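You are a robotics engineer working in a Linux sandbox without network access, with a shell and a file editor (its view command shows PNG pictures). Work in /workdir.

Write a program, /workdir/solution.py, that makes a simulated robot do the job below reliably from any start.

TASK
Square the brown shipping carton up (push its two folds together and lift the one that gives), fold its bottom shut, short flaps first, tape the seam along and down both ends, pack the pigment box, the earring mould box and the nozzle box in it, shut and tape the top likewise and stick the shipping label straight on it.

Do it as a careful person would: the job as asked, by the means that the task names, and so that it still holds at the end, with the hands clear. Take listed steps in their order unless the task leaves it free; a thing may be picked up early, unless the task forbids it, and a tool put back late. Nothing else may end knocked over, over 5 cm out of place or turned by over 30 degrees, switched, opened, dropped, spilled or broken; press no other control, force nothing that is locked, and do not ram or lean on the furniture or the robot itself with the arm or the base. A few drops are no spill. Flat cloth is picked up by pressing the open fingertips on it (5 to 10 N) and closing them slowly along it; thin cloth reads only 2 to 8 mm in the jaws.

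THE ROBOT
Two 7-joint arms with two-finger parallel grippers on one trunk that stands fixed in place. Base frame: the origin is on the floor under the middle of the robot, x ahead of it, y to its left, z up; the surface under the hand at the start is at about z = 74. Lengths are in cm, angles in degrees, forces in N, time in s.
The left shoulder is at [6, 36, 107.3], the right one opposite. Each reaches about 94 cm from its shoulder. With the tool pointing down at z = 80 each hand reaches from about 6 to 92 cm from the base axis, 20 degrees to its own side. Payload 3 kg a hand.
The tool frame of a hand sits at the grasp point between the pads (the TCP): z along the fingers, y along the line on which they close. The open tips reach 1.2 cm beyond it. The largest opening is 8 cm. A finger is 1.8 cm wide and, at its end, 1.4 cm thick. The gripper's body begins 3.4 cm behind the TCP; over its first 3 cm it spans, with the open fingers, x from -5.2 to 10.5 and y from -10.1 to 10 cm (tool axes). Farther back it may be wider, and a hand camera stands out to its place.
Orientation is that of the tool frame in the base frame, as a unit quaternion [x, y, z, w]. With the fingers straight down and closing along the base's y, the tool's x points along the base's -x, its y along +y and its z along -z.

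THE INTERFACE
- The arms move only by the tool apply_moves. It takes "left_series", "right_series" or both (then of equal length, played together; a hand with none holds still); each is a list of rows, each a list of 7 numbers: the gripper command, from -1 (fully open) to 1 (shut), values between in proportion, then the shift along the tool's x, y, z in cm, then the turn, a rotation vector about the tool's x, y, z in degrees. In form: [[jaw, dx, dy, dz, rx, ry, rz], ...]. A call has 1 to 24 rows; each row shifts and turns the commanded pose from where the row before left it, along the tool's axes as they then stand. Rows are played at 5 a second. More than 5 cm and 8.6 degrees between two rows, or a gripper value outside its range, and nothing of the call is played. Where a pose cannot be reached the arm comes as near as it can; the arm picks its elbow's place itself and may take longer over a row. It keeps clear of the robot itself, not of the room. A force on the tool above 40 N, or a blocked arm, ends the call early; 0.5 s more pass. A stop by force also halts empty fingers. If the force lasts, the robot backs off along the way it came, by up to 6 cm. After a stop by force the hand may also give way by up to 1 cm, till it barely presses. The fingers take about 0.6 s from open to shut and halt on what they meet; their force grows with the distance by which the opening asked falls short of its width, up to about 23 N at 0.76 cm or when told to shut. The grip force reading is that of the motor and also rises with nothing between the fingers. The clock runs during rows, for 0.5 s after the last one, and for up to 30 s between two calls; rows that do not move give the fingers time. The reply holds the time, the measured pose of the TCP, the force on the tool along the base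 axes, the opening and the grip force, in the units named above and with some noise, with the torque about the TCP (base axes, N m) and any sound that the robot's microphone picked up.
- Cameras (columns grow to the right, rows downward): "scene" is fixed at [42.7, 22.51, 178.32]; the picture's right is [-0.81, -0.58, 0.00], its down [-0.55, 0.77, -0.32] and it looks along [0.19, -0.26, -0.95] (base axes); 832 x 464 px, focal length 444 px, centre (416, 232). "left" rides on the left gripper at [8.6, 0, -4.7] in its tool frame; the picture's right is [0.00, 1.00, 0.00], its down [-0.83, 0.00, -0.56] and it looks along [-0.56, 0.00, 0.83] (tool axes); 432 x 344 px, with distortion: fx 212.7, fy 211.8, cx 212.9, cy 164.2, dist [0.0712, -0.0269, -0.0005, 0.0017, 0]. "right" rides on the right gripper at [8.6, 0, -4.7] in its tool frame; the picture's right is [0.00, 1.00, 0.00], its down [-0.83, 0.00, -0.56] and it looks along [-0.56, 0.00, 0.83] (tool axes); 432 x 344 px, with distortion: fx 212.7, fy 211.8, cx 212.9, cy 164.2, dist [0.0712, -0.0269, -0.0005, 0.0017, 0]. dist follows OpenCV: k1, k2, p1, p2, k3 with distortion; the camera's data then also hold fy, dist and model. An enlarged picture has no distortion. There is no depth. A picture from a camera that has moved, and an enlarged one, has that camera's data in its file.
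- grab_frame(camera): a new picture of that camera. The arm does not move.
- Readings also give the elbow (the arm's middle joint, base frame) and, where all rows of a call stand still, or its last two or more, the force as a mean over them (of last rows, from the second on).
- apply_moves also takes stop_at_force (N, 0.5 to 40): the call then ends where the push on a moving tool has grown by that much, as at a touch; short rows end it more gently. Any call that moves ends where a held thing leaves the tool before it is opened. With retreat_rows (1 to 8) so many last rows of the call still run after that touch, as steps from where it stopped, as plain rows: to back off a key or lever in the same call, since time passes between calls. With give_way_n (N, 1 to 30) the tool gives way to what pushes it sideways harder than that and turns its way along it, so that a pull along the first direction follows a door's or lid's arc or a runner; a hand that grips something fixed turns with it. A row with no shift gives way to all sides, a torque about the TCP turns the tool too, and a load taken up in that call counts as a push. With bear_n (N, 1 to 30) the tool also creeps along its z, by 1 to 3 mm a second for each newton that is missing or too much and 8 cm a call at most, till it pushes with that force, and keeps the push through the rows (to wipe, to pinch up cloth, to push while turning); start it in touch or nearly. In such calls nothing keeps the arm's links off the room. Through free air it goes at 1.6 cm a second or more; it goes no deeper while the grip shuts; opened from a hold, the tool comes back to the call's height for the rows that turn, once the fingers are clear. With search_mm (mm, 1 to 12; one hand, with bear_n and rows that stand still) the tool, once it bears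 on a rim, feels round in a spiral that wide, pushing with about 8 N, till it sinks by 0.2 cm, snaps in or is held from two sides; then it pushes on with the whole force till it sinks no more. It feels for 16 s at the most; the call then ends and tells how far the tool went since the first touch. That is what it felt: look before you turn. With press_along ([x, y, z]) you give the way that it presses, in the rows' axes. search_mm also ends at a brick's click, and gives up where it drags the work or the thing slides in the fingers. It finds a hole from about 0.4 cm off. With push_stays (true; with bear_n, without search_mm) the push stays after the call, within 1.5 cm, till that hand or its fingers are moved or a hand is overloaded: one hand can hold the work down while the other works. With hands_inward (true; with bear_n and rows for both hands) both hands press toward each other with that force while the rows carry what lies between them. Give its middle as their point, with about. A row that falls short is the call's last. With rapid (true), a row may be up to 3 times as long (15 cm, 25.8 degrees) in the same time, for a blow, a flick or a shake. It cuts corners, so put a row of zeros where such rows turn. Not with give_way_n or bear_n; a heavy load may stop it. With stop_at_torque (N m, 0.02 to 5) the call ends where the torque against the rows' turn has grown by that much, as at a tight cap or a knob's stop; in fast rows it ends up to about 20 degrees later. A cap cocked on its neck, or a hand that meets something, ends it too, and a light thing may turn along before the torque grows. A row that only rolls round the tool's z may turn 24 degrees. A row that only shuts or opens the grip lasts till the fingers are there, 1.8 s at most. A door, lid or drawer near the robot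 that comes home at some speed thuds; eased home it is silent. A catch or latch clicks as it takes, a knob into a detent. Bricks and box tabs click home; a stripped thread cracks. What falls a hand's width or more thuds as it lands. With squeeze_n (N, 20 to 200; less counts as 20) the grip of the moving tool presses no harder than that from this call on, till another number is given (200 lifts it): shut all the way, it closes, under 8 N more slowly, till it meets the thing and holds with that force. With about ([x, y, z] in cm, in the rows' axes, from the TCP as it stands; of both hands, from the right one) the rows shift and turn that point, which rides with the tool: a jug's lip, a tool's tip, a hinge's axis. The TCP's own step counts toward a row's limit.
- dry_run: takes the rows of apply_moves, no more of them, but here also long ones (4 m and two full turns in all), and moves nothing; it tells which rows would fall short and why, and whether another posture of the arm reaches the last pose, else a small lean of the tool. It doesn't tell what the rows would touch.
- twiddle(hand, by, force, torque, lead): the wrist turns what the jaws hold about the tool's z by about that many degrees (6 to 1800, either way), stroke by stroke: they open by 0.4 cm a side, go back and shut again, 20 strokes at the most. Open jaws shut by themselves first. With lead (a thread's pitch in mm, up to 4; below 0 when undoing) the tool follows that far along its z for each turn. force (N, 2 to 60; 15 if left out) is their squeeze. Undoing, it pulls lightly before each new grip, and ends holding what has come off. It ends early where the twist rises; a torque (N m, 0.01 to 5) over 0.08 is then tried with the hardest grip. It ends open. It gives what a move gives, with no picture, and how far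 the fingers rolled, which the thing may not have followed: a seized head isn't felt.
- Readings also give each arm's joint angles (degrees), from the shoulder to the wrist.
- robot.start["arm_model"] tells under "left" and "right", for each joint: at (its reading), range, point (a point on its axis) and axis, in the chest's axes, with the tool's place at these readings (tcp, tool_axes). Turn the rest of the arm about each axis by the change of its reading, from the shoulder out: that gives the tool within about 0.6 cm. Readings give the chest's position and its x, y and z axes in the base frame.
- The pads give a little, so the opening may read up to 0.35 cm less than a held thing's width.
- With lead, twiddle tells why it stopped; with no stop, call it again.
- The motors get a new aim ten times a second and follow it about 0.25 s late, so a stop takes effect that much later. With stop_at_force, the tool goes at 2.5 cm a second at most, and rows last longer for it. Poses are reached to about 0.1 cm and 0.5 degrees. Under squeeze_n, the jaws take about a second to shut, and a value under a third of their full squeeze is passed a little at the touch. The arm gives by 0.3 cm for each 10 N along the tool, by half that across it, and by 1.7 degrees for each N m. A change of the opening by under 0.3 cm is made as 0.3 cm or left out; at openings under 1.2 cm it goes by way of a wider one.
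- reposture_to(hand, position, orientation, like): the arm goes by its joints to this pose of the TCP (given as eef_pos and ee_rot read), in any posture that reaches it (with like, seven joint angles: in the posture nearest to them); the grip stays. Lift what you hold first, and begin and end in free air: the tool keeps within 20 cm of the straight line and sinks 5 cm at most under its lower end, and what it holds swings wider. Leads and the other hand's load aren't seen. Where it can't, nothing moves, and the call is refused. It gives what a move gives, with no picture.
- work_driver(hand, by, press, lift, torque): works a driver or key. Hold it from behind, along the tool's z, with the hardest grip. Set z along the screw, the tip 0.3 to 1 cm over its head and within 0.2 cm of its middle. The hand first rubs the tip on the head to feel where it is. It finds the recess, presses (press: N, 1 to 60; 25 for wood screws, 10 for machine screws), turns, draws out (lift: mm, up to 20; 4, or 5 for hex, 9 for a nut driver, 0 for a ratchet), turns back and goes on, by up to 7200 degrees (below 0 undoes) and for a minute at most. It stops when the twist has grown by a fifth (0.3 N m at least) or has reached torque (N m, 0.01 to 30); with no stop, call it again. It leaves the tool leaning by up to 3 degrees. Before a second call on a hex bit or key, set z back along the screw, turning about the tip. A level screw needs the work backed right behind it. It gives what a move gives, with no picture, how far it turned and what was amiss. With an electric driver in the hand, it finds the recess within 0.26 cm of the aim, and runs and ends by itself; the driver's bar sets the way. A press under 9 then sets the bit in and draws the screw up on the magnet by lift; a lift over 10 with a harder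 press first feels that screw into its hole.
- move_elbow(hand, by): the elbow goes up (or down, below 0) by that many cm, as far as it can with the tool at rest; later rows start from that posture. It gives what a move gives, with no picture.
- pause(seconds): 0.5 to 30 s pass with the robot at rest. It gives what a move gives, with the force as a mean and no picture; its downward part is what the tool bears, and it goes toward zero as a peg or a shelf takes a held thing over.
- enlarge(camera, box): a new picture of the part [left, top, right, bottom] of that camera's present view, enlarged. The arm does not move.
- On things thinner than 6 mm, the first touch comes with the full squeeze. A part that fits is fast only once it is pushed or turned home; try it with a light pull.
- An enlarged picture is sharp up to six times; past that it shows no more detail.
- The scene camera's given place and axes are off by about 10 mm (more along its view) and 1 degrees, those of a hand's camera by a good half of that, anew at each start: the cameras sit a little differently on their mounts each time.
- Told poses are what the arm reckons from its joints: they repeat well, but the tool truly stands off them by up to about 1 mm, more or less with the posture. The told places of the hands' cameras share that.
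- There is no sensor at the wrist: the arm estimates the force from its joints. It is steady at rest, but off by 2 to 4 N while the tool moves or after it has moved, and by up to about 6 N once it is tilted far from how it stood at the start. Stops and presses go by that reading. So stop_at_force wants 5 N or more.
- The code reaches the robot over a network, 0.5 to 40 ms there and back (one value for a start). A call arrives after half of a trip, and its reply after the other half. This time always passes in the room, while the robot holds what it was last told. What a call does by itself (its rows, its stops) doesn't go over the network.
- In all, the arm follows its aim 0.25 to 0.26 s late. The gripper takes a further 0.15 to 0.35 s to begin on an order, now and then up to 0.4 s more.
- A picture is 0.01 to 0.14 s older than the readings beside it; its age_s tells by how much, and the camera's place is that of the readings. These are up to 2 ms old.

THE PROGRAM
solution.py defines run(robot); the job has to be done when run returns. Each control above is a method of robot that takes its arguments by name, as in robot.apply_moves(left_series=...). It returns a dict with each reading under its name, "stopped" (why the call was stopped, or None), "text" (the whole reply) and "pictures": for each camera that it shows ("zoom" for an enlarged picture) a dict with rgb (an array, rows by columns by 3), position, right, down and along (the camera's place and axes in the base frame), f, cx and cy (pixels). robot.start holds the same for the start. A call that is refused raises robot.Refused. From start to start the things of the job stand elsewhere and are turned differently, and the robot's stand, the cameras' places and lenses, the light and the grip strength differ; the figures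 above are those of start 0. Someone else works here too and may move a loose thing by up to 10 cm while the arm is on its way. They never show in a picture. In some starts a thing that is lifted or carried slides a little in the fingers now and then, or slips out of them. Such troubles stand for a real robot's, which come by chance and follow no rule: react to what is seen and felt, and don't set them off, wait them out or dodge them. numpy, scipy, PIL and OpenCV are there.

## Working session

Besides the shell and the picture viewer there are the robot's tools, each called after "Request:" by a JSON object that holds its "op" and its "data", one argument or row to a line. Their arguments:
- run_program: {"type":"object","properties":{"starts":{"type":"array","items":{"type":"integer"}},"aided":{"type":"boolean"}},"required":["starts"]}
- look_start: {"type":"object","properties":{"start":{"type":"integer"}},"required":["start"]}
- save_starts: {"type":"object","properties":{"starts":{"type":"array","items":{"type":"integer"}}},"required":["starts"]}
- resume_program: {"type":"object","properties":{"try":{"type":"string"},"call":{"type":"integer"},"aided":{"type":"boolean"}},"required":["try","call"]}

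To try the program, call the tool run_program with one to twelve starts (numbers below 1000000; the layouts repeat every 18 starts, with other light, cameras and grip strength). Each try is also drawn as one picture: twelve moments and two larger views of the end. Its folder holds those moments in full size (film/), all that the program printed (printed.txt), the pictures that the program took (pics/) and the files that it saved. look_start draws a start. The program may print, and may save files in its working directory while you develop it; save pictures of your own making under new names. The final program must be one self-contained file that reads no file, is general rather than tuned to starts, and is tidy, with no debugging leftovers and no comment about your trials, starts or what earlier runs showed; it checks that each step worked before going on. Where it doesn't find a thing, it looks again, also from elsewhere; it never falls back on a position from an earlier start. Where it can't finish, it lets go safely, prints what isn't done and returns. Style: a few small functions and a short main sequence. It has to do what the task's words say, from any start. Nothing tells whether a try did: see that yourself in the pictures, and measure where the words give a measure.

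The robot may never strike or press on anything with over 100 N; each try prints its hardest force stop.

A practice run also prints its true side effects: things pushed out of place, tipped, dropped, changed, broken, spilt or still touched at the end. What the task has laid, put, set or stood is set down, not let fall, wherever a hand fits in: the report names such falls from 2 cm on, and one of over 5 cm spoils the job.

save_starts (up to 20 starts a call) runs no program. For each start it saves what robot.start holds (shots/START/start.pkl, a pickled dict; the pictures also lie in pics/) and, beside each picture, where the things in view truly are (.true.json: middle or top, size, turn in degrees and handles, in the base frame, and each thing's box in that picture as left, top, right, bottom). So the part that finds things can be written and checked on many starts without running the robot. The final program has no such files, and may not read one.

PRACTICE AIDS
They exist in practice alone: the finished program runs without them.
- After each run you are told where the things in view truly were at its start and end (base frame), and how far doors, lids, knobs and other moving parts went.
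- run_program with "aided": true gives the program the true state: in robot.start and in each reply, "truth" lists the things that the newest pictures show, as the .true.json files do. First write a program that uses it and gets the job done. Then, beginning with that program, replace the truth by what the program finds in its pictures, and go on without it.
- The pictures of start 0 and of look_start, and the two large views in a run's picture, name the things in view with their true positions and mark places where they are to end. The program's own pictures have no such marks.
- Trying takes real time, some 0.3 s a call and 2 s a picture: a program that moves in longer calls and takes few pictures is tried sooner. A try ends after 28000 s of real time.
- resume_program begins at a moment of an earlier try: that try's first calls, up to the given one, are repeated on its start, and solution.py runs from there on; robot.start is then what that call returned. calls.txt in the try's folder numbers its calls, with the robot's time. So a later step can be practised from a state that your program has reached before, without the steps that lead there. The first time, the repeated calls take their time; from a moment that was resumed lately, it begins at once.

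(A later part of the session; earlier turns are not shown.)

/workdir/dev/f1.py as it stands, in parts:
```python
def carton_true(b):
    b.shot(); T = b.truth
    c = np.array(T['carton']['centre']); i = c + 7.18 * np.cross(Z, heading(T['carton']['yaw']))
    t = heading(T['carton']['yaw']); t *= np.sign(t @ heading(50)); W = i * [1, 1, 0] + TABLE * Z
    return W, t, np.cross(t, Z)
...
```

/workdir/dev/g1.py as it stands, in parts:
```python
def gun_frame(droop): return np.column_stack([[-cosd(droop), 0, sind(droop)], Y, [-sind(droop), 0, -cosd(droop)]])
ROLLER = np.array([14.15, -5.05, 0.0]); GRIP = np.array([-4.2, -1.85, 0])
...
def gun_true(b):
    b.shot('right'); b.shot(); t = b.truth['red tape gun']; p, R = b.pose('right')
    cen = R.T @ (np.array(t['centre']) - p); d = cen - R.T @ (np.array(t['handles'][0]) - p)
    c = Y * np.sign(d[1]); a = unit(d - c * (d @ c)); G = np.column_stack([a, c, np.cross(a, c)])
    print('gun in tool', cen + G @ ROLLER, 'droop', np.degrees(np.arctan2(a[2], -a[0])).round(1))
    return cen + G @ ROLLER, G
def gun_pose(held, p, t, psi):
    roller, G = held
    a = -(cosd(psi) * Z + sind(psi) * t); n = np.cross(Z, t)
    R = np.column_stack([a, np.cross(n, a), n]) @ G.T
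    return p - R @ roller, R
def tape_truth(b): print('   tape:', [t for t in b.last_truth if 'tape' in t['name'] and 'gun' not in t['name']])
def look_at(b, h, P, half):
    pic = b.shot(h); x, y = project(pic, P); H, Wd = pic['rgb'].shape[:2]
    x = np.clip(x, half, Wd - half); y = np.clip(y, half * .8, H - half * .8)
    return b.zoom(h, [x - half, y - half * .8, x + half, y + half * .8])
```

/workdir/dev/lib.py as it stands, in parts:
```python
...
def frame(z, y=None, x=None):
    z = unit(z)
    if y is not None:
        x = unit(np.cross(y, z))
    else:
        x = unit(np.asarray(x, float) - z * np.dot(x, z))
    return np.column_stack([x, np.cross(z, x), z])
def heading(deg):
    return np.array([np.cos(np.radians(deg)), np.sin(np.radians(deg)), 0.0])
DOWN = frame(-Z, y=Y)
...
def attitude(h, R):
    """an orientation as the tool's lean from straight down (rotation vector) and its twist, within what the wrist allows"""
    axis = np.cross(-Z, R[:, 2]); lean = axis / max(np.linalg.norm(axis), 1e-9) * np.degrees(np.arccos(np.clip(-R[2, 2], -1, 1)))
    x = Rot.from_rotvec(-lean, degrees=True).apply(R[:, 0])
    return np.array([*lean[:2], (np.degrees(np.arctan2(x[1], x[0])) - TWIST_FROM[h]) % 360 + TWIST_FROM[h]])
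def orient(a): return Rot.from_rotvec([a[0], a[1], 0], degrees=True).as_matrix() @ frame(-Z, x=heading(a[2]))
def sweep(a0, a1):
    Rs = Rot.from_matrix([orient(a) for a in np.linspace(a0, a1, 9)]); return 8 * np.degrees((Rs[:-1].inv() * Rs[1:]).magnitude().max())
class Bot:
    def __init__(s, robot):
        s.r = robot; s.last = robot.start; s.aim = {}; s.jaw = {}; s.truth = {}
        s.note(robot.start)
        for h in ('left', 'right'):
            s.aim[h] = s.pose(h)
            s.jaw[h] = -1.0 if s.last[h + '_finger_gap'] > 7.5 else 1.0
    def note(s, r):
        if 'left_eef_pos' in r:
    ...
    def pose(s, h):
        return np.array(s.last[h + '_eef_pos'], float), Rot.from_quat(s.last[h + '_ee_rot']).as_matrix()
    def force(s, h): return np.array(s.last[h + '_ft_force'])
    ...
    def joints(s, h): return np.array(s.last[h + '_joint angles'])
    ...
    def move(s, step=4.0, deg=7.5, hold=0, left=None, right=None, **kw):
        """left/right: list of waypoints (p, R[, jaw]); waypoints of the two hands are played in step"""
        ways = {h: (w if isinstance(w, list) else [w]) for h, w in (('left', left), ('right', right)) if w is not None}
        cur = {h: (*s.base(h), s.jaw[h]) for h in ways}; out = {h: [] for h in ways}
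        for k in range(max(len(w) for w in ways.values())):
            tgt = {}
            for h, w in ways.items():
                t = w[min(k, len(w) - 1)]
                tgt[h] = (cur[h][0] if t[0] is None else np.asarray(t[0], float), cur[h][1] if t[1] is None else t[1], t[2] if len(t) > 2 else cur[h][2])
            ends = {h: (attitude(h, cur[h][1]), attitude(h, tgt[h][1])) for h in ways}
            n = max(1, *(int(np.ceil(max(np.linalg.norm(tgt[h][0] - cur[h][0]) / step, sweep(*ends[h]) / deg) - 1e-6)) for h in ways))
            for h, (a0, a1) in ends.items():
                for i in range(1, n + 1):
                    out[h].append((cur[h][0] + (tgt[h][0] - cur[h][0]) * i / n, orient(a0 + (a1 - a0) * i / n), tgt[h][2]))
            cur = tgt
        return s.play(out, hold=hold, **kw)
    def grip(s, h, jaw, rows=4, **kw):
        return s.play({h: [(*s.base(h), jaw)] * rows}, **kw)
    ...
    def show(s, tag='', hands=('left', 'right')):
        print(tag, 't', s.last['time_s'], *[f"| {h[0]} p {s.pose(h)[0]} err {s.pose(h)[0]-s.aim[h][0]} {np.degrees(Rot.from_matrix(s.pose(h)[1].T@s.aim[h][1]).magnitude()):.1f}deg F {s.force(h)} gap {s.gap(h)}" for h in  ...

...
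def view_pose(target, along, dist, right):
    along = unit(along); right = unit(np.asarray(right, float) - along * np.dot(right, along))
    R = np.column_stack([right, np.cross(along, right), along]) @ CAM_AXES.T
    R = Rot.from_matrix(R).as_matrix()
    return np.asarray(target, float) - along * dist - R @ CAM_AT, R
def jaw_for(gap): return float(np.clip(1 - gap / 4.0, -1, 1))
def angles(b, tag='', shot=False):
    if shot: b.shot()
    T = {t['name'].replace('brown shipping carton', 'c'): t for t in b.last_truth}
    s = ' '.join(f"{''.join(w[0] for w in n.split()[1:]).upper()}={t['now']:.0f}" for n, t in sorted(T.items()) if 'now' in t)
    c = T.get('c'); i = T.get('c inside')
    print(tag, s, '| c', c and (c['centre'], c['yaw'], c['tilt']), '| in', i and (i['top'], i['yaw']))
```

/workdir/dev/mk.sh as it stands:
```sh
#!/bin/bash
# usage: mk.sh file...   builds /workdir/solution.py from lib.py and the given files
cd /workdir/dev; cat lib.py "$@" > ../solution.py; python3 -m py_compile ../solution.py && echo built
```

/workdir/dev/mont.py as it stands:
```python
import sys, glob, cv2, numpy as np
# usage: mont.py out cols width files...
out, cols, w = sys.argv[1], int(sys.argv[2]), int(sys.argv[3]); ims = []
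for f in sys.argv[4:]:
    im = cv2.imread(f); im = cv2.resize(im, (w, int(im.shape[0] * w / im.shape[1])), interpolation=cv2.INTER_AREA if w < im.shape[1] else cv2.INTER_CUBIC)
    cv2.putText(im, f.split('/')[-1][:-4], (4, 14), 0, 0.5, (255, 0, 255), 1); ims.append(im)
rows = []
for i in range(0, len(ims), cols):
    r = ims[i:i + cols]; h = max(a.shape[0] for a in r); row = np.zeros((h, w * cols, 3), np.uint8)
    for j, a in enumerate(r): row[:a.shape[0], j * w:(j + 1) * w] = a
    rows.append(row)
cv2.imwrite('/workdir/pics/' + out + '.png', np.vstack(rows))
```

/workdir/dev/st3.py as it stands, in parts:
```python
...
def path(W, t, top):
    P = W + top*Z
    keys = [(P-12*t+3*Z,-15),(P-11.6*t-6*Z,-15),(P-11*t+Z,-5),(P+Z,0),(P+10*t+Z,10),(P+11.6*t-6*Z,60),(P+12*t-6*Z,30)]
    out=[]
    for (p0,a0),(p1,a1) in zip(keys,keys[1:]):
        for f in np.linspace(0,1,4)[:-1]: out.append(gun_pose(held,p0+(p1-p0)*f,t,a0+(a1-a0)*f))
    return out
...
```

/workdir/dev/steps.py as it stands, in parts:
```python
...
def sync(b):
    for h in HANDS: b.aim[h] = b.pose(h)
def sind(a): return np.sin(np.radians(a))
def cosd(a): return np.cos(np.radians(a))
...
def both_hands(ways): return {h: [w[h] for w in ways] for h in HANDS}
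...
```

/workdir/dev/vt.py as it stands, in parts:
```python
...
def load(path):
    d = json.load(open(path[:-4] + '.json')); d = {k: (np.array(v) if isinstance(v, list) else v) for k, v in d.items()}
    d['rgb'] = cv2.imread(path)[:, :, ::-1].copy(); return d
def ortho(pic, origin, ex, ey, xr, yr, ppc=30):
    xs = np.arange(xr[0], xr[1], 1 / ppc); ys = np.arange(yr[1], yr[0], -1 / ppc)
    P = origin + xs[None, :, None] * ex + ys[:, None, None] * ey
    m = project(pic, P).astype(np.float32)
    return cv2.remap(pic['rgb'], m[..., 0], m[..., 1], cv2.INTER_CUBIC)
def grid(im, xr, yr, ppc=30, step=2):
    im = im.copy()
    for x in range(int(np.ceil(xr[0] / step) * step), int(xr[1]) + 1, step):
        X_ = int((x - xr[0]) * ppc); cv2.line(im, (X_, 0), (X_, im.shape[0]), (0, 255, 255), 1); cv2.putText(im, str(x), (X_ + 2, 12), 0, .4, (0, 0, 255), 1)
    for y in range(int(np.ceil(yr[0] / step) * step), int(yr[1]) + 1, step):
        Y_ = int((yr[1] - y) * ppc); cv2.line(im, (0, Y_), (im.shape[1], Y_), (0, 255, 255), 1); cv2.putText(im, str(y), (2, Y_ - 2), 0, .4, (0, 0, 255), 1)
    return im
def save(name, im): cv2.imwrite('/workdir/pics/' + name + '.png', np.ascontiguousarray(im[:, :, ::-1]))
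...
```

View /workdir/pics/m.png

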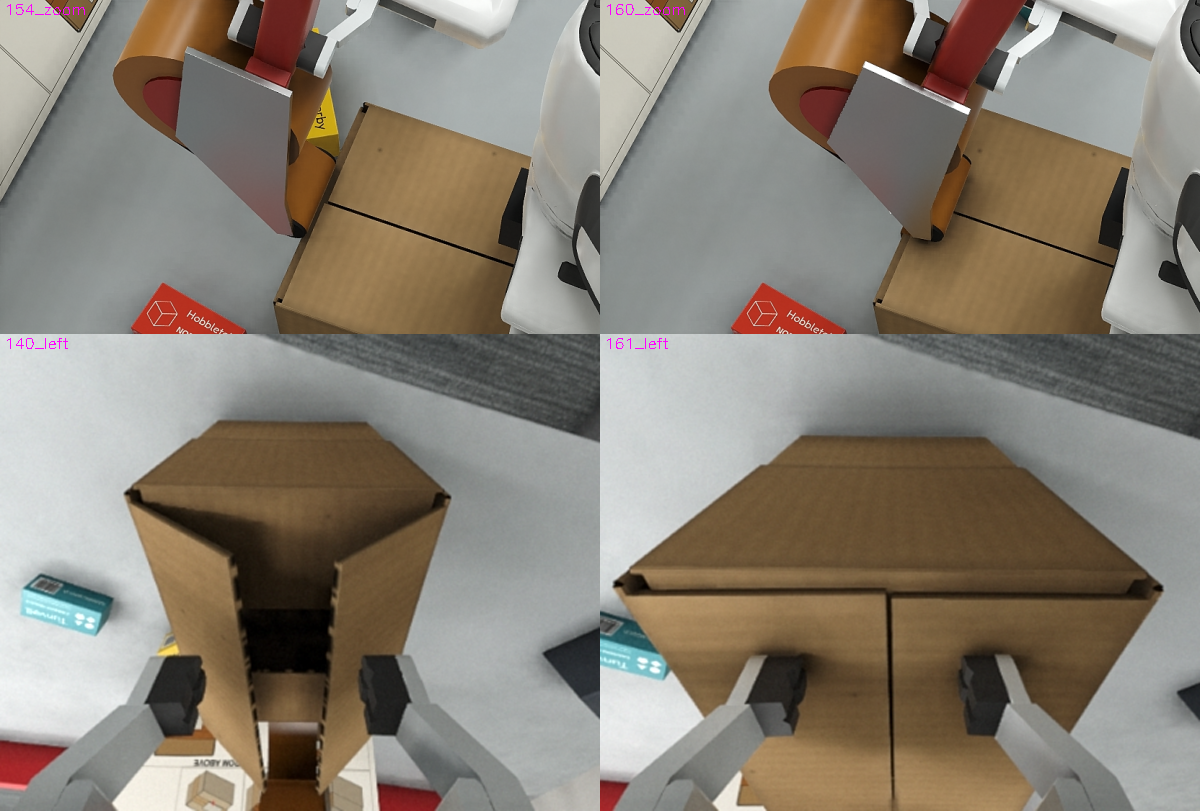

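```bash
cd /workdir/dev; cat > e16.py <<'E'
def run(robot):
    b = Bot(robot); T = b.truth
    W, t, s = carton_true(b); top = W + 17.55 * Z; t, s = -t, -s     # s: toward the left hand
    held = (np.array([-17.42, -3.35, 5.64]), gun_frame(18)); b.jaw['left'] = -.3; b.jaw['right'] = 1
    def G(dt, dz, psi): return gun_pose(held, top + dt * t + dz * Z, t, psi)
    def log(tag):
        p, Q = b.pose('right'); w = p + Q @ held[0] - top; F = b.force('right')
        print(tag, 'roller t,s,z', np.array([w @ t, w @ s, w[2]]), 'F', np.array([F @ t, F @ s, F[2]]), 'FL', b.force('left'))
    R = frame(-cosd(38) * Z - sind(38) * s, x=s)
    def left(ds, h): return top + ds * s + h * Z - R @ [.9, 0, 1.2], R, -.3
    p, Q = b.aim['left']
    b.move(left=[(p + 2 * Z, Q)], step=1, hold=4); angles(b, 'left off', shot=True); log('off')
    b.move(left=[(p + 6 * Z + 8 * s + 3 * t, Q), left(14, 6), left(5.8, 3)]); b.move(left=left(5.8, -.7), step=.7, hold=2); b.show('side', ['left']); angles(b)
    for d, psi in ((-3, 10), (3, 15), (9.5, 25)):
        b.move(right=G(d, .6, psi), step=1, hold=3); log(d)
    angles(b, shot=True); look_at(b, 'scene', top, 70)
    b.move(right=[G(10.2 + 1.0 * sind(a), .8 * cosd(a) - .2, 25 + a * .33) for a in (0, 30, 60, 90)], step=.5, deg=3, hold=3); log('rim')
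    for z in (-2, -5):
        b.move(right=G(11.0, z, 55), step=.7, hold=3); log(z)
    angles(b, shot=True); look_at(b, 'scene', top + 5 * t, 70)
    for psi in (48, 42, 36, 30, 24):
        b.move(right=G(11.0 + max(0, 41 - psi) * .04, z, psi), deg=2, hold=3); log(psi)
    b.move(right=G(13.5, z - 1, 24), step=.5, hold=3); log('out')
    b.move(right=G(16, 3, 24), step=1.5, hold=3); log('up')
    b.move(left=[left(6, 3), left(20, 15)]); angles(b, shot=True); look_at(b, 'scene', top + 5 * t, 70); tape_truth(b); gun_true(b)
E
./mk.sh steps.py f1.py g1.py e16.py
```

```text
built
```

Request:
{"op": "resume_program", "data": {
  "try": "045_start0",
  "call": 129,
  "aided": true
}}

```text
start 0: the program ran to its end; ended at 281 s after 31 calls; force stops 0; side effects: po gun is still touched; picture: runs/046_start0/film.png
truly, at the start (base frame, cm): brown shipping carton middle [59.3, -1.7, 74.2], turned -77.0 degrees; pigment box middle [82.2, -18.5, 75.7], turned 136.0 degrees; brown shipping carton inside top [55.0, -2.7, 81.3], turned -77.0 degrees; earring mould box middle [79.6, -34.5, 75.5], turned -104.0 degrees; nozzle box middle [77.2, 0.9, 75.4], turned -175.0 degrees; shipping label middle [67.2, 40.7, 81.5], turned -118.0 degrees; brown shipping carton back bottom flap middle [54.0, -17.3, 75.1], turned to 0.0 degrees (shut 90.0, open 0.0); brown shipping carton back wall middle [62.4, -15.4, 75.1], turned to 178.0 degrees (shut 90.0, open 0.0); brown shipping carton back top flap middle [70.8, -13.5, 75.1], turned to 0.0 degrees (shut 90.0, open 0.0); red tape gun middle [63.8, 21.2, 76.9], turned 4.0 degrees; brown shipping carton front bottom flap middle [50.9, -3.6, 74.2], turned to 0.0 degrees (shut 90.0, open 0.0); brown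 shipping carton left bottom flap middle [50.6, -0.6, 74.8], turned to 0.0 degrees (shut 90.0, open 0.0); brown shipping carton left wall middle [58.7, 1.2, 74.8], turned to 2.0 degrees (shut 90.0, open 0.0); brown shipping carton left top flap middle [66.7, 3.0, 74.8], turned to 0.0 degrees (shut 90.0, open 0.0); brown shipping carton front top flap middle [67.8, 0.2, 74.2], turned to 0.0 degrees (shut 90.0, open 0.0); label feeder middle [70.3, 39.0, 77.7], turned -118.0 degrees
truly, at the end (base frame, cm): brown shipping carton middle [59.3, -2.8, 86.1], turned -165.0 degrees; pigment box middle [82.2, -18.5, 75.7], turned 136.0 degrees; brown shipping carton inside top [61.2, -9.7, 90.6], turned -165.0 degrees; earring mould box middle [79.6, -34.5, 75.5], turned -104.0 degrees; nozzle box middle [77.2, 0.9, 75.4], turned -175.0 degrees; shipping label middle [67.2, 40.7, 81.5], turned -118.0 degrees; red tape gun middle [44.7, -14.3, 109.5], turned 14.0 degrees; brown shipping carton front bottom flap middle [60.3, -6.2, 91.2], turned to 90.3 degrees (shut 90.0, open 0.0); brown shipping carton right bottom flap middle [54.8, -11.5, 90.8], turned to 90.0 degrees (shut 90.0, open 0.0); brown shipping carton left bottom flap middle [67.5, -8.0, 90.8], turned to 90.0 degrees (shut 90.0, open 0.0); brown shipping carton right wall middle [51.3, -12.4, 86.1], turned to 89.2 degrees (shut 90.0, open 0.0); brown shipping carton back bottom flap middle [62.0, -13.2, 91.2], turned to 90.3 degrees (shut 90.0, open 0.0); brown shipping carton left wall middle [71.0, -7.1, 86.1], turned to 89.2 degrees (shut 90.0, open 0.0); brown shipping carton front top flap middle [59.4, -2.9, 77.5], turned to 1.3 degrees (shut 90.0, open 0.0); brown shipping carton back wall middle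 [62.9, -16.7, 86.1], turned to 90.8 degrees (shut 90.0, open 0.0); brown shipping carton right top flap middle [51.3, -12.4, 77.9], turned to 0.0 degrees (shut 90.0, open 0.0)
truly, parts that move: brown shipping carton back bottom flap turns from 90 (shut) to 0 (open) degrees: 0 at the start, 0 to 90.3 on the way, 90.3 at the end; brown shipping carton back wall turns from 90 (shut) to 0 (open) degrees: 178 at the start, 90.8 to 178 on the way, 90.8 at the end; brown shipping carton back top flap turns from 90 (shut) to 0 (open) degrees: 0 at the start, -0.1 to 1.4 on the way, 0.8 at the end; brown shipping carton front bottom flap turns from 90 (shut) to 0 (open) degrees: 0 at the start, 0 to 90.3 on the way, 90.3 at the end; brown shipping carton left bottom flap turns from 90 (shut) to 0 (open) degrees: 0 at the start, 0 to 90 on the way, 90 at the end; brown shipping carton left wall turns from 90 (shut) to 0 (open) degrees: 2 at the start, 2 to 89.3 on the way, 89.2 at the end; brown shipping carton left top flap turns from 90 (shut) to 0 (open) degrees: 0 at the start, 0 to 0 on the way, -0 at the end; brown shipping carton front top flap turns from 90 (shut) to 0 (open) degrees: 0 at the start, 0 to 1.6 on the way, 1.3 at the end
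  >> taken
  >> heard: rip
left off BBF=90 BTF=-0 BW=91 FBF=90 LBF=90 LW=89 RBF=90 RTF=0 RW=89 | c ([59.3, -2.8, 86.1], -165.0, 90) | in ([61.2, -9.7, 90.6], -165.0)
off roller t,s,z [-6.61  0.03  1.01] F [-3.46  2.08 10.8 ] FL [ 0.4 -0.6 -1.7]
side t 246.4 | l p [59.77 -4.13 92.68] err [0.02 0.07 0.33] 0.6deg F [-0.8  0.  19.6] gap 5.2
 BBF=90 BW=91 FBF=90 FTF=1 LBF=90 LW=89 RBF=90 RTF=0 RW=89 | c ([59.4, -2.9, 86.1], -165.0, 90) | in ([61.2, -9.8, 90.6], -165.0)
  >> heard: rip
-3 roller t,s,z [-3.07  0.02  0.98] F [-3.87  0.52 18.3 ] FL [-0.5 -0.1 19.2]
  >> heard: rip
3 roller t,s,z [2.9  0.04 0.97] F [-4.78  1.62 17.7 ] FL [-0.4 -0.4 19.4]
  >> heard: rip, rip
9.5 roller t,s,z [9.52 0.03 0.73] F [-3.03  0.12  8.8 ] FL [-0.6 -0.1 19.8]
 BBF=90 BTF=1 BW=91 FBF=90 LBF=90 LW=89 RBF=90 RTF=0 RW=89 | c ([59.4, -2.9, 86.1], -165.0, 90) | in ([61.2, -9.8, 90.6], -165.0)
rim roller t,s,z [11.61 -0.07 -0.49] F [-1.94  1.45  1.3 ] FL [-0.8  0.4 19.7]
  >> heard: rip
-2 roller t,s,z [11.49 -0.15 -2.24] F [ 1.01  0.48 -0.1 ] FL [-0.8  0.5 19.6]
-5 roller t,s,z [11.43 -0.15 -5.26] F [-0.42  0.41 -0.7 ] FL [-0.8  0.8 19.8]
 BBF=90 BTF=1 BW=91 FBF=90 LBF=90 LW=89 RBF=90 RTF=0 RW=89 | c ([59.4, -2.9, 86.1], -165.0, 90) | in ([61.3, -9.8, 90.6], -165.0)
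48 roller t,s,z [11.42 -0.06 -5.21] F [ 2.82  1.07 -1.2 ] FL [-0.7  0.4 19.7]
  >> heard: snap
42 roller t,s,z [11.42 -0.1  -5.22] F [ 3.18  0.13 -0.1 ] FL [-0.4  0.4 19.6]
36 roller t,s,z [11.66 -0.05 -5.21] F [ 1.02  0.07 -0.9 ] FL [-0.6  0.4 19.8]
30 roller t,s,z [11.86 -0.14 -5.23] F [ 1.98  0.32 -1.6 ] FL [-0.5  0.4 19.6]
24 roller t,s,z [12.16 -0.02 -4.99] F [6.7  0.86 2.7 ] FL [-0.1  0.6 19.4]
out roller t,s,z [13.83 -0.05 -6.14] F [-3.36  0.55  0.3 ] FL [-0.6  0.6 19.6]
up roller t,s,z [16.17 -0.03  2.92] F [ 0.88  0.96 -0.4 ] FL [-0.6  0.5 19.5]
 BBF=90 BW=91 FBF=90 FTF=1 LBF=90 LW=89 RBF=90 RTF=0 RW=89 | c ([59.3, -2.8, 86.1], -165.0, 90) | in ([61.2, -9.7, 90.6], -165.0)
   tape: []
gun in tool [-17.41  -3.32   5.58] droop 17.5
```

```bash
cd /workdir; f=$(ls runs/046_start0/pics/*zoom.png); python3 dev/mont.py m 3 560 $f; tail -32 runs/046_start0/calls.txt | tr '\n' ';'
```

```text
129 237.4 s grab_frame;130 237.5 s grab_frame;131 239.8 s apply_moves;132 239.8 s grab_frame;133 244.3 s apply_moves;134 246.4 s apply_moves;135 248.4 s apply_moves;136 251.1 s apply_moves;137 254.2 s apply_moves;138 254.2 s grab_frame;139 254.2 s grab_frame;140 254.2 s enlarge;141 259.6 s apply_moves;142 261.1 s apply_moves;143 262.8 s apply_moves;144 264.9 s apply_moves;145 264.9 s grab_frame;146 265.0 s grab_frame;147 265.0 s enlarge;148 266.9 s apply_moves;149 268.8 s apply_moves;150 270.8 s apply_moves;151 272.7 s apply_moves;152 274.6 s apply_moves;153 276.7 s apply_moves;154 279.2 s apply_moves;155 280.9 s apply_moves;156 281.0 s grab_frame;157 281.0 s grab_frame;158 281.0 s enlarge;159 281.0 s grab_frame;160 281.0 s grab_frame;
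```

View /workdir/pics/m.png

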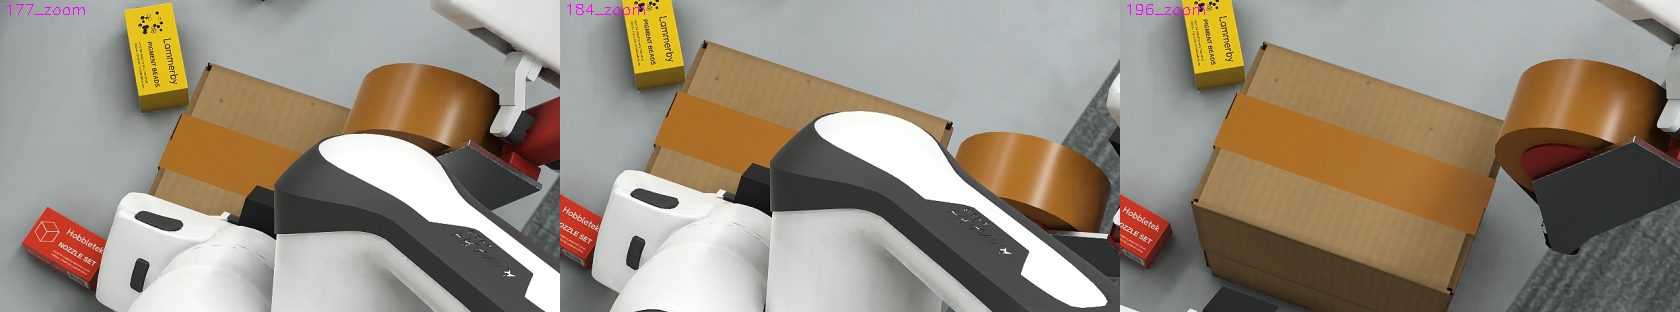

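```bash
cd /workdir/dev
cat > e17.py <<'E'
def run(robot):
    b = Bot(robot); T = b.truth
    W, t, s = carton_true(b); top = W + 17.55 * Z; t, s = -t, -s     # s: toward the left hand
    held = (np.array([-17.42, -3.35, 5.64]), gun_frame(18)); b.jaw['left'] = -.3; b.jaw['right'] = 1
    b.move(left=([45, 50, 110], DOWN))
    a = heading(4); A = np.column_stack([a, np.cross(Z, a), Z]); R = A @ held[1].T; g = np.array([63.8, 21.2, 76.9]); p = g + A @ ROLLER - R @ held[0]
    b.move(right=[gun_pose(held, top + 8 * t + 14 * Z, t, 15), (p + 30 * Z, R), (p + 2 * Z, R)], deg=6); gun_true(b)
    b.move(right=(p, R), step=.5, hold=2); b.show('down', ['right']); b.grip('right', 0); b.move(right=[(p + 30 * Z, R), ([45, -50, 110], DOWN)])
    for sg in (-1, 1):
        P = top + sg * 10.3 * t - 3 * Z
        b.move(left=(top + 18 * Z + sg * 12 * t, frame(-Z, x=sg * t)))
        b.move(left=(*view_pose(P, -sg * t * cosd(48) - Z * sind(48), 24, -sg * s * -1 * -1 if 0 else np.cross(-Z, sg * t)), -1), hold=2); b.show('view', ['left']); look_at(b, 'left', P, 110)
        b.move(left=(top + 18 * Z + sg * 12 * t, frame(-Z, x=sg * t)))
    b.move(left=([45, 50, 110], DOWN)); angles(b, shot=True); print(T['red tape gun'])
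E
python3 - <<'E'
import sys; sys.path.insert(0,'/workdir/dev')
from lib import *
t=heading(195)
for sg in (-1,1):
    p,R=view_pose(np.zeros(3),-sg*t*np.cos(.84)-Z*np.sin(.84),24,np.cross(-Z,sg*t)); print(p,R[:,0],R[:,2])
E
./mk.sh steps.py f1.py g1.py e17.py
```

```text
[ 6.63  1.78 14.38] [ 0.96  0.26 -0.14] [-0.13 -0.04 -0.99]
[-6.63 -1.78 14.38] [-0.96 -0.26 -0.14] [ 0.13  0.04 -0.99]
built
```

Request:
{"op": "resume_program", "data": {
  "try": "046_start0",
  "call": 160,
  "aided": true
}}

```text
start 0: the program ran to its end; ended at 323 s after 22 calls; force stops 0; side effects: none; picture: runs/047_start0/film.png
truly, at the start (base frame, cm): brown shipping carton middle [59.3, -1.7, 74.2], turned -77.0 degrees; pigment box middle [82.2, -18.5, 75.7], turned 136.0 degrees; brown shipping carton inside top [55.0, -2.7, 81.3], turned -77.0 degrees; earring mould box middle [79.6, -34.5, 75.5], turned -104.0 degrees; nozzle box middle [77.2, 0.9, 75.4], turned -175.0 degrees; shipping label middle [67.2, 40.7, 81.5], turned -118.0 degrees; brown shipping carton back bottom flap middle [54.0, -17.3, 75.1], turned to 0.0 degrees (shut 90.0, open 0.0); brown shipping carton back wall middle [62.4, -15.4, 75.1], turned to 178.0 degrees (shut 90.0, open 0.0); brown shipping carton back top flap middle [70.8, -13.5, 75.1], turned to 0.0 degrees (shut 90.0, open 0.0); red tape gun middle [63.8, 21.2, 76.9], turned 4.0 degrees; brown shipping carton front bottom flap middle [50.9, -3.6, 74.2], turned to 0.0 degrees (shut 90.0, open 0.0); brown shipping carton left bottom flap middle [50.6, -0.6, 74.8], turned to 0.0 degrees (shut 90.0, open 0.0); brown shipping carton left wall middle [58.7, 1.2, 74.8], turned to 2.0 degrees (shut 90.0, open 0.0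); brown shipping carton left top flap middle [66.7, 3.0, 74.8], turned to 0.0 degrees (shut 90.0, open 0.0); brown shipping carton front top flap middle [67.8, 0.2, 74.2], turned to 0.0 degrees (shut 90.0, open 0.0); label feeder middle [70.3, 39.0, 77.7], turned -118.0 degrees
truly, at the end (base frame, cm): brown shipping carton middle [59.3, -2.8, 86.1], turned -165.0 degrees; pigment box middle [82.2, -18.5, 75.7], turned 136.0 degrees; brown shipping carton inside top [61.2, -9.7, 90.6], turned -165.0 degrees; earring mould box middle [79.6, -34.5, 75.5], turned -104.0 degrees; nozzle box middle [77.2, 0.9, 75.4], turned -175.0 degrees; shipping label middle [67.2, 40.7, 81.5], turned -118.0 degrees; brown shipping carton right bottom flap middle [54.8, -11.5, 90.8], turned to 90.0 degrees (shut 90.0, open 0.0); brown shipping carton back bottom flap middle [62.0, -13.2, 91.2], turned to 90.3 degrees (shut 90.0, open 0.0); brown shipping carton back wall middle [62.9, -16.7, 86.1], turned to 90.8 degrees (shut 90.0, open 0.0)
truly, parts that move: brown shipping carton back bottom flap turns from 90 (shut) to 0 (open) degrees: 0 at the start, 0 to 90.3 on the way, 90.3 at the end; brown shipping carton back wall turns from 90 (shut) to 0 (open) degrees: 178 at the start, 90.8 to 178 on the way, 90.8 at the end; brown shipping carton back top flap turns from 90 (shut) to 0 (open) degrees: 0 at the start, 0 to 0.8 on the way, 0.8 at the end; brown shipping carton front bottom flap turns from 90 (shut) to 0 (open) degrees: 0 at the start, 0 to 90.3 on the way, 90.3 at the end; brown shipping carton left bottom flap turns from 90 (shut) to 0 (open) degrees: 0 at the start, 0 to 90 on the way, 90 at the end; brown shipping carton left wall turns from 90 (shut) to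 0 (open) degrees: 2 at the start, 2 to 89.2 on the way, 89.2 at the end; brown shipping carton left top flap turns from 90 (shut) to 0 (open) degrees: 0 at the start, 0 to 0 on the way, -0 at the end; brown shipping carton front top flap turns from 90 (shut) to 0 (open) degrees: 0 at the start, 0 to 1.9 on the way, 1.3 at the end
  >> taken
gun in tool [-17.36  -3.28   5.65] droop 17.8
down t 293.7 | r p [59.6  19.03 76.93] err [-0.17 -0.18  0.05] 0.1deg F [1.9 1.3 0.8] gap 2.2
  >> left hand out of reach, approached as far as the arm can: row 22 (row 22: the arm is stretched; short by 2.8 cm and 7.0 degrees)
  >> left hand out of reach, approached as far as the arm can: row 1 (row 1: the arm is stretched; short by 1.9 cm and 2.0 degrees)
view t 309.6 | l p [ 71.78  -3.91 108.77] err [-5.99  1.38  5.86] 9.9deg F [ 0.   0.8 -2.3] gap 7.99
view t 317.8 | l p [ 40.05 -16.7  104.58] err [-4.5  -2.51  1.67] 9.9deg F [ 0.3  0.4 -1.4] gap 7.99
 BBF=90 BW=91 RBF=90 | c ([59.3, -2.8, 86.1], -165.0, 90) | in ([61.2, -9.7, 90.6], -165.0)
{'name': 'red tape gun', 'centre': [63.5, 21.0, 76.9], 'size': [30.7, 12.5, 5.8], 'yaw': 4.0, 'tilt': 0, 'foot_top_z': [74.0, 79.8], 'handles': [[54.3, 18.6, 76.9]]}
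```

```bash
cd /workdir; f=$(ls runs/047_start0/pics/*zoom.png runs/047_start0/pics/*left.png); python3 dev/mont.py m 4 440 $f; tail -23 runs/047_start0/calls.txt | tr '\n' ';'
```

```text
160 281.0 s grab_frame;161 281.1 s grab_frame;162 284.0 s apply_moves;163 289.5 s apply_moves;164 291.9 s apply_moves;165 292.0 s grab_frame;166 292.0 s grab_frame;167 293.7 s apply_moves;168 297.0 s apply_moves;169 302.4 s apply_moves;170 303.3 s apply_moves;171 308.4 s apply_moves;172 309.6 s apply_moves;173 309.6 s grab_frame;174 309.6 s enlarge;175 311.0 s apply_moves;176 316.3 s apply_moves;177 317.8 s apply_moves;178 317.8 s grab_frame;179 317.8 s enlarge;180 319.0 s apply_moves;181 322.8 s apply_moves;182 322.8 s grab_frame;
```

View /workdir/pics/m.png

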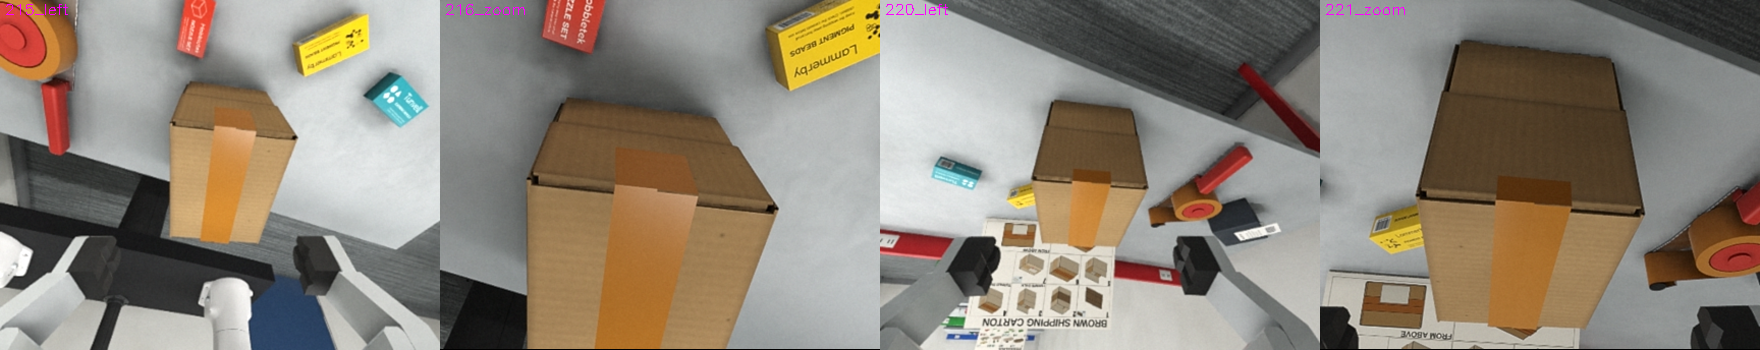

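```bash
cd /workdir/dev; python3 - <<'E'
from vt import *
t=heading(195); s=np.cross(t,Z); top=np.array([61.2,-9.7,91.45])
ims=[]
for f,sg in (('216',-1),('221',1)):
    pic=load(f'/workdir/runs/047_start0/pics/{f}_zoom.png')
    im=ortho(pic,top+sg*10.36*t,-sg*s,Z,(-9,9),(-12,2),28); ims.append(grid(im,(-9,9),(-12,2),28))
save('m1',np.hstack(ims))
E
cd ..; python3 dev/mont.py m 3 600 runs/002_start0/pics/004_zoom.png runs/002_start0/pics/005_zoom.png runs/002_start0/pics/006_zoom.png
```

```text
(no output)
```

View /workdir/pics/m1.png

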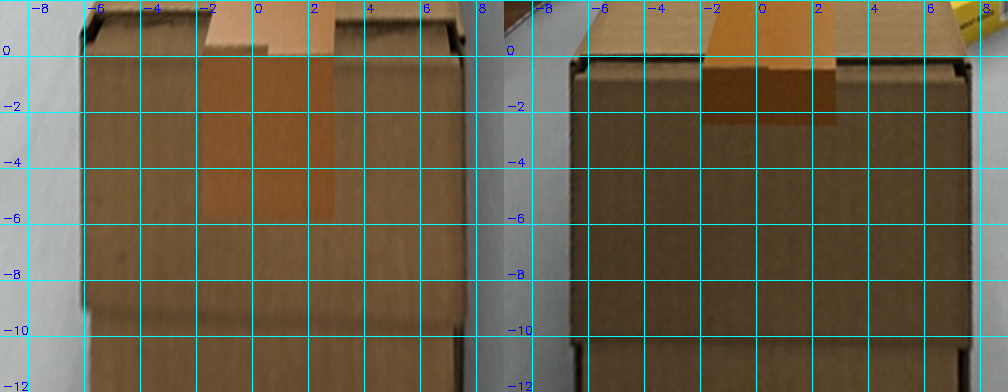

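View /workdir/pics/m.png

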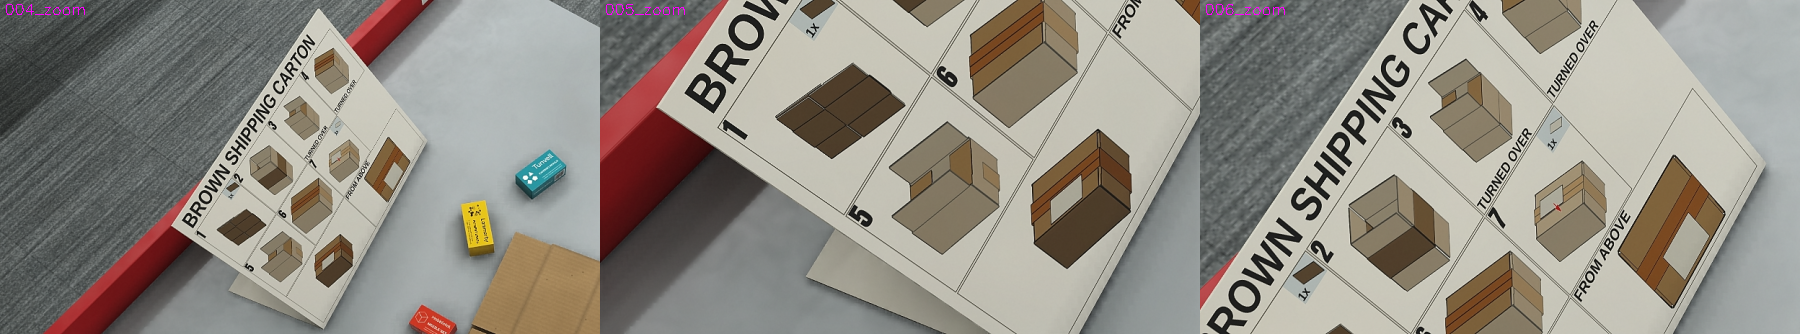

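```bash
cd /workdir/dev
python3 - <<'E'
import re
s=open('lib.py').read()
old=s[s.index("            ends = {h:"):s.index("            cur = tgt")]
new='''            arcs = {h: arc(h, cur[h][1], tgt[h][1]) for h in ways}
            n = max(1, *(int(np.ceil(max(np.linalg.norm(tgt[h][0] - cur[h][0]) / step, sweep(arcs[h]) / deg) - 1e-6)) for h in ways))
            for h in ways:
                for i in range(1, n + 1):
                    out[h].append((cur[h][0] + (tgt[h][0] - cur[h][0]) * i / n, arcs[h](i / n), tgt[h][2]))
'''
s=s.replace(old,new)
old=s[s.index("def sweep("):s.index("class Bot")]
new='''def arc(h, A, B):
    if max(A[2, 2], B[2, 2]) < -.6:
        a0, a1 = attitude(h, A), attitude(h, B); return lambda f: orient(a0 + (a1 - a0) * f)
    v = Rot.from_matrix(A.T @ B).as_rotvec(); return lambda f: A @ Rot.from_rotvec(f * v).as_matrix()
def sweep(way):
    Rs = Rot.from_matrix([way(f) for f in np.linspace(0, 1, 9)]); return 8 * np.degrees((Rs[:-1].inv() * Rs[1:]).magnitude().max())
'''
s=s.replace(old,new); open('lib.py','w').write(s)
E
cat > t1.py <<'E'
def clamp(mid, n, half, d, lean=None, gap=5.5):
    out = {}; D = cosd(d) * np.cross(Z, n) - sind(d) * Z; L = 14 * sind(d) if lean is None else lean
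    for h, sg in (('left', 1), ('right', -1)):
        R = frame(cosd(L) * sg * n + sind(L) * D, x=cosd(L) * D - sind(L) * sg * n)
        out[h] = (mid - sg * (half + .9 * abs(sind(L))) * n - 1.2 * R[:, 2], R, jaw_for(gap))
    return out
def turn_over(b, W, n, high=11.4):
    half = 7.36; k = half - .45; sync(b)
    b.move(**both_hands([clamp(W + 26 * Z, n, half + 8, 150, 45), clamp(W + 22 * Z, n, half + 3, 90, 20), clamp(W + high * Z, n, half + 1.5, 90)]), hold=1); b.show('open'); print(b.joints('left'), b.joints('right'))
    b.move(**both_hands([clamp(W + high * Z, n, k, 90)]), step=.6, hold=2); b.show('clamped'); angles(b, shot=True)
    b.move(**both_hands([clamp(W + 19 * Z, n, k, 90)] + [clamp(W + 19 * Z, n, k, d) for d in range(96, 181, 6)]), step=2, hold=2); b.show('half'); angles(b, shot=True)
    b.move(**both_hands([clamp(W + 19 * Z, n, k, d) for d in range(186, 271, 6)]), step=2, hold=2); b.show('flipped'); angles(b, shot=True); print(b.joints('left'), b.joints('right'))
    low = W + (17.5 - high + .1) * Z
    b.move(**both_hands([clamp(low + 2 * Z, n, k, 270)]), step=2); b.move(**both_hands([clamp(low, n, k, 270)]), step=.6, hold=2); b.show('down'); angles(b, shot=True)
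    b.move(**both_hands([clamp(low, n, half + .5, 270)]), step=.4)
    b.move(**both_hands([clamp(low, n, half + 2, 270), clamp(W + 24 * Z, n, half + 4, 270), clamp(W + 28 * Z, n, half + 10, 200, -20)])); angles(b, shot=True)
E
cat > e18.py <<'E'
def run(robot):
    b = Bot(robot); T = b.truth
    W, t, s = carton_true(b)
    turn_over(b, W, s)
    b.move(left=([45, 50, 110], DOWN), right=([45, -50, 110], DOWN)); angles(b, shot=True)
    for x in b.last_truth: print({k: v for k, v in x.items() if k in ('name', 'centre', 'pivot', 'top', 'yaw')})
E
./mk.sh steps.py f1.py g1.py t1.py e18.py
```

```text
built
```

Request:
{"op": "resume_program", "data": {
  "try": "047_start0",
  "call": 182,
  "aided": true
}}

```text
start 0: the program ran to its end; ended at 352 s after 17 calls; force stops 0; side effects: none; picture: runs/048_start0/film.png
truly, at the start (base frame, cm): brown shipping carton middle [59.3, -1.7, 74.2], turned -77.0 degrees; pigment box middle [82.2, -18.5, 75.7], turned 136.0 degrees; brown shipping carton inside top [55.0, -2.7, 81.3], turned -77.0 degrees; earring mould box middle [79.6, -34.5, 75.5], turned -104.0 degrees; nozzle box middle [77.2, 0.9, 75.4], turned -175.0 degrees; shipping label middle [67.2, 40.7, 81.5], turned -118.0 degrees; brown shipping carton back bottom flap middle [54.0, -17.3, 75.1], turned to 0.0 degrees (shut 90.0, open 0.0); brown shipping carton back wall middle [62.4, -15.4, 75.1], turned to 178.0 degrees (shut 90.0, open 0.0); brown shipping carton back top flap middle [70.8, -13.5, 75.1], turned to 0.0 degrees (shut 90.0, open 0.0); red tape gun middle [63.8, 21.2, 76.9], turned 4.0 degrees; brown shipping carton front bottom flap middle [50.9, -3.6, 74.2], turned to 0.0 degrees (shut 90.0, open 0.0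); brown shipping carton left bottom flap middle [50.6, -0.6, 74.8], turned to 0.0 degrees (shut 90.0, open 0.0); brown shipping carton left wall middle [58.7, 1.2, 74.8], turned to 2.0 degrees (shut 90.0, open 0.0); brown shipping carton left top flap middle [66.7, 3.0, 74.8], turned to 0.0 degrees (shut 90.0, open 0.0); brown shipping carton front top flap middle [67.8, 0.2, 74.2], turned to 0.0 degrees (shut 90.0, open 0.0); label feeder middle [70.3, 39.0, 77.7], turned -118.0 degrees
truly, at the end (base frame, cm): brown shipping carton middle [59.8, -2.6, 79.2], turned 14.0 degrees; pigment box middle [82.2, -18.5, 75.7], turned 136.0 degrees; brown shipping carton inside top [61.5, -9.6, 74.8], turned 14.0 degrees; earring mould box middle [79.6, -34.5, 75.5], turned -104.0 degrees; nozzle box middle [77.2, 0.9, 75.4], turned -175.0 degrees; shipping label middle [67.2, 40.7, 81.5], turned -118.0 degrees; label feeder middle [70.3, 39.0, 77.7], turned -118.0 degrees; brown shipping carton back top flap middle [63.4, -16.5, 87.9], turned to 0.8 degrees (shut 90.0, open 0.0); brown shipping carton left top flap middle [51.7, -12.0, 87.5], turned to -0.0 degrees (shut 90.0, open 0.0)
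truly, parts that move: brown shipping carton back bottom flap turns from 90 (shut) to 0 (open) degrees: 0 at the start, 0 to 90.3 on the way, 90.2 at the end; brown shipping carton back wall turns from 90 (shut) to 0 (open) degrees: 178 at the start, 90.7 to 178 on the way, 90.7 at the end; brown shipping carton back top flap turns from 90 (shut) to 0 (open) degrees: 0 at the start, 0 to 0.8 on the way, 0.8 at the end; brown shipping carton front bottom flap turns from 90 (shut) to 0 (open) degrees: 0 at the start, 0 to 90.3 on the way, 90.3 at the end; brown shipping carton left bottom flap turns from 90 (shut) to 0 (open) degrees: 0 at the start, 0 to 90 on the way, 90 at the end; brown shipping carton left wall turns from 90 (shut) to 0 (open) degrees: 2 at the start, 2 to 89.3 on the way, 89.3 at the end; brown shipping carton left top flap turns from 90 (shut) to 0 (open) degrees: 0 at the start, 0 to 0 on the way, -0 at the end; brown shipping carton front top flap turns from 90 (shut) to 0 (open) degrees: 0 at the start, 0 to 1.3 on the way, 0.5 at the end
.51 | r p [ 63.91 -19.66  85.69] err [ 0.1  -0.03 -0.  ] 0.3deg F [0.5 1.  4.5] gap 5.51
[  47.9   36.3  -25.9  121.9  126.7   71.8 -150.6] [  -1.3   45.5   -1.7   97.9   68.7   89.8 -145.7]
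clamped t 331.2 | l p [59.34 -1.17 85.5 ] err [ 0.33  0.56 -0.19] 0.2deg F [0.  5.8 0.9] gap 5.51 | r p [ 63.57 -18.2   85.73] err [ 0.27 -0.46  0.04] 0.2deg F [ 1.7 -6.8  4.6] gap 5.53
 BBF=90 FBF=90 FTF=1 LBF=90 LTF=-0 LW=89 RBF=90 RTF=0 RW=89 | c ([59.4, -2.8, 86.1], -165.0, 90) | in ([61.3, -9.7, 90.6], -165.0)
half t 336.0 | l p [59.37 -1.29 92.73] err [ 0.31  0.61 -0.27] 0.6deg F [-1.2  8.4 -1.7] gap 5.51 | r p [ 63.57 -18.02  93.03] err [ 0.31 -0.45  0.03] 0.8deg F [ 2.5 -8.1  3.5] gap 5.51
 BBF=90 BTF=1 BW=91 FBF=90 FTF=0 LBF=90 LTF=-0 LW=89 RBF=90 RW=89 | c ([60.7, -2.5, 93.1], -16.0, 90) | in ([66.7, -8.5, 93.0], -16.0)
flipped t 339.9 | l p [59.13 -1.28 93.02] err [ 0.12  0.45 -0.27] 0.5deg F [-2.1  7.2 -1.3] gap 5.56 | r p [ 63.68 -18.25  93.3 ] err [ 0.38 -0.51  0.01] 1.0deg F [ 6.3 -5.8  4.5] gap 5.58
 BBF=90 BTF=1 BW=91 FBF=90 FTF=0 LBF=90 LTF=-0 LW=89 RBF=90 RTF=0 RW=89 | c ([59.9, -2.8, 91.8], 14.0, 88) | in ([61.6, -9.9, 87.5], 14.0)
[ 33.7  24.5  -8.9 122.1 118.5  59.1  32.1] [  5.7  36.   -8.7 102.7  72.9  93.   38.4]
down t 343.4 | l p [59.21 -1.25 80.35] err [ 0.2   0.48 -0.14] 0.4deg F [-2.5  5.5  2.7] gap 5.56 | r p [ 63.69 -18.25  80.58] err [ 0.39 -0.51  0.09] 1.1deg F [ 6.1 -5.8  6.6] gap 5.56
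 BBF=90 BTF=1 BW=91 FBF=90 FTF=0 LBF=90 LTF=-0 LW=89 RBF=90 RW=89 | c ([59.9, -2.8, 79.2], 14.0, 89) | in ([61.7, -9.8, 74.9], 14.0)
 BBF=90 BTF=1 BW=91 FBF=90 FTF=0 LTF=-0 LW=89 RTF=0 RW=89 | c ([59.8, -2.6, 79.2], 14.0, 90) | in ([61.5, -9.6, 74.8], 14.0)
 BTF=1 LTF=-0 | c ([59.8, -2.6, 79.2], 14.0, 90) | in ([61.5, -9.6, 74.8], 14.0)
{'name': 'brown shipping carton', 'centre': [59.8, -2.6, 79.2], 'yaw': 14.0}
{'name': 'pigment box', 'centre': [82.2, -18.5, 75.7], 'yaw': 136.0}
{'name': 'brown shipping carton inside', 'top': [61.5, -9.6, 74.8], 'yaw': 14.0}
{'name': 'earring mould box', 'centre': [79.6, -34.5, 75.5], 'yaw': -104.0}
{'name': 'nozzle box', 'centre': [77.2, 0.9, 75.4], 'yaw': -175.0}
{'name': 'shipping label', 'centre': [67.2, 40.7, 81.5], 'yaw': -118.0}
{'name': 'label feeder', 'centre': [70.3, 39.0, 77.7], 'yaw': -118.0}
{'name': 'brown shipping carton back top flap', 'centre': [63.4, -16.5, 87.9], 'pivot': [63.4, -16.6, 84.3]}
{'name': 'brown shipping carton left top flap', 'centre': [51.7, -12.0, 87.5], 'pivot': [51.7, -12.0, 83.9]}
```

```bash
cd /workdir
tail -4 runs/048_start0/calls.txt; ls runs/048_start0/pics | grep png; python3 dev/mont.py m 3 600 $(ls runs/048_start0/pics/*scene.png | sed -n '2,7p')
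```

```text
196 348.3 s apply_moves
197 348.3 s grab_frame
198 351.5 s apply_moves
199 351.5 s grab_frame
227_scene.png
228_scene.png
232_scene.png
234_scene.png
236_scene.png
239_scene.png
242_scene.png
244_scene.png
```

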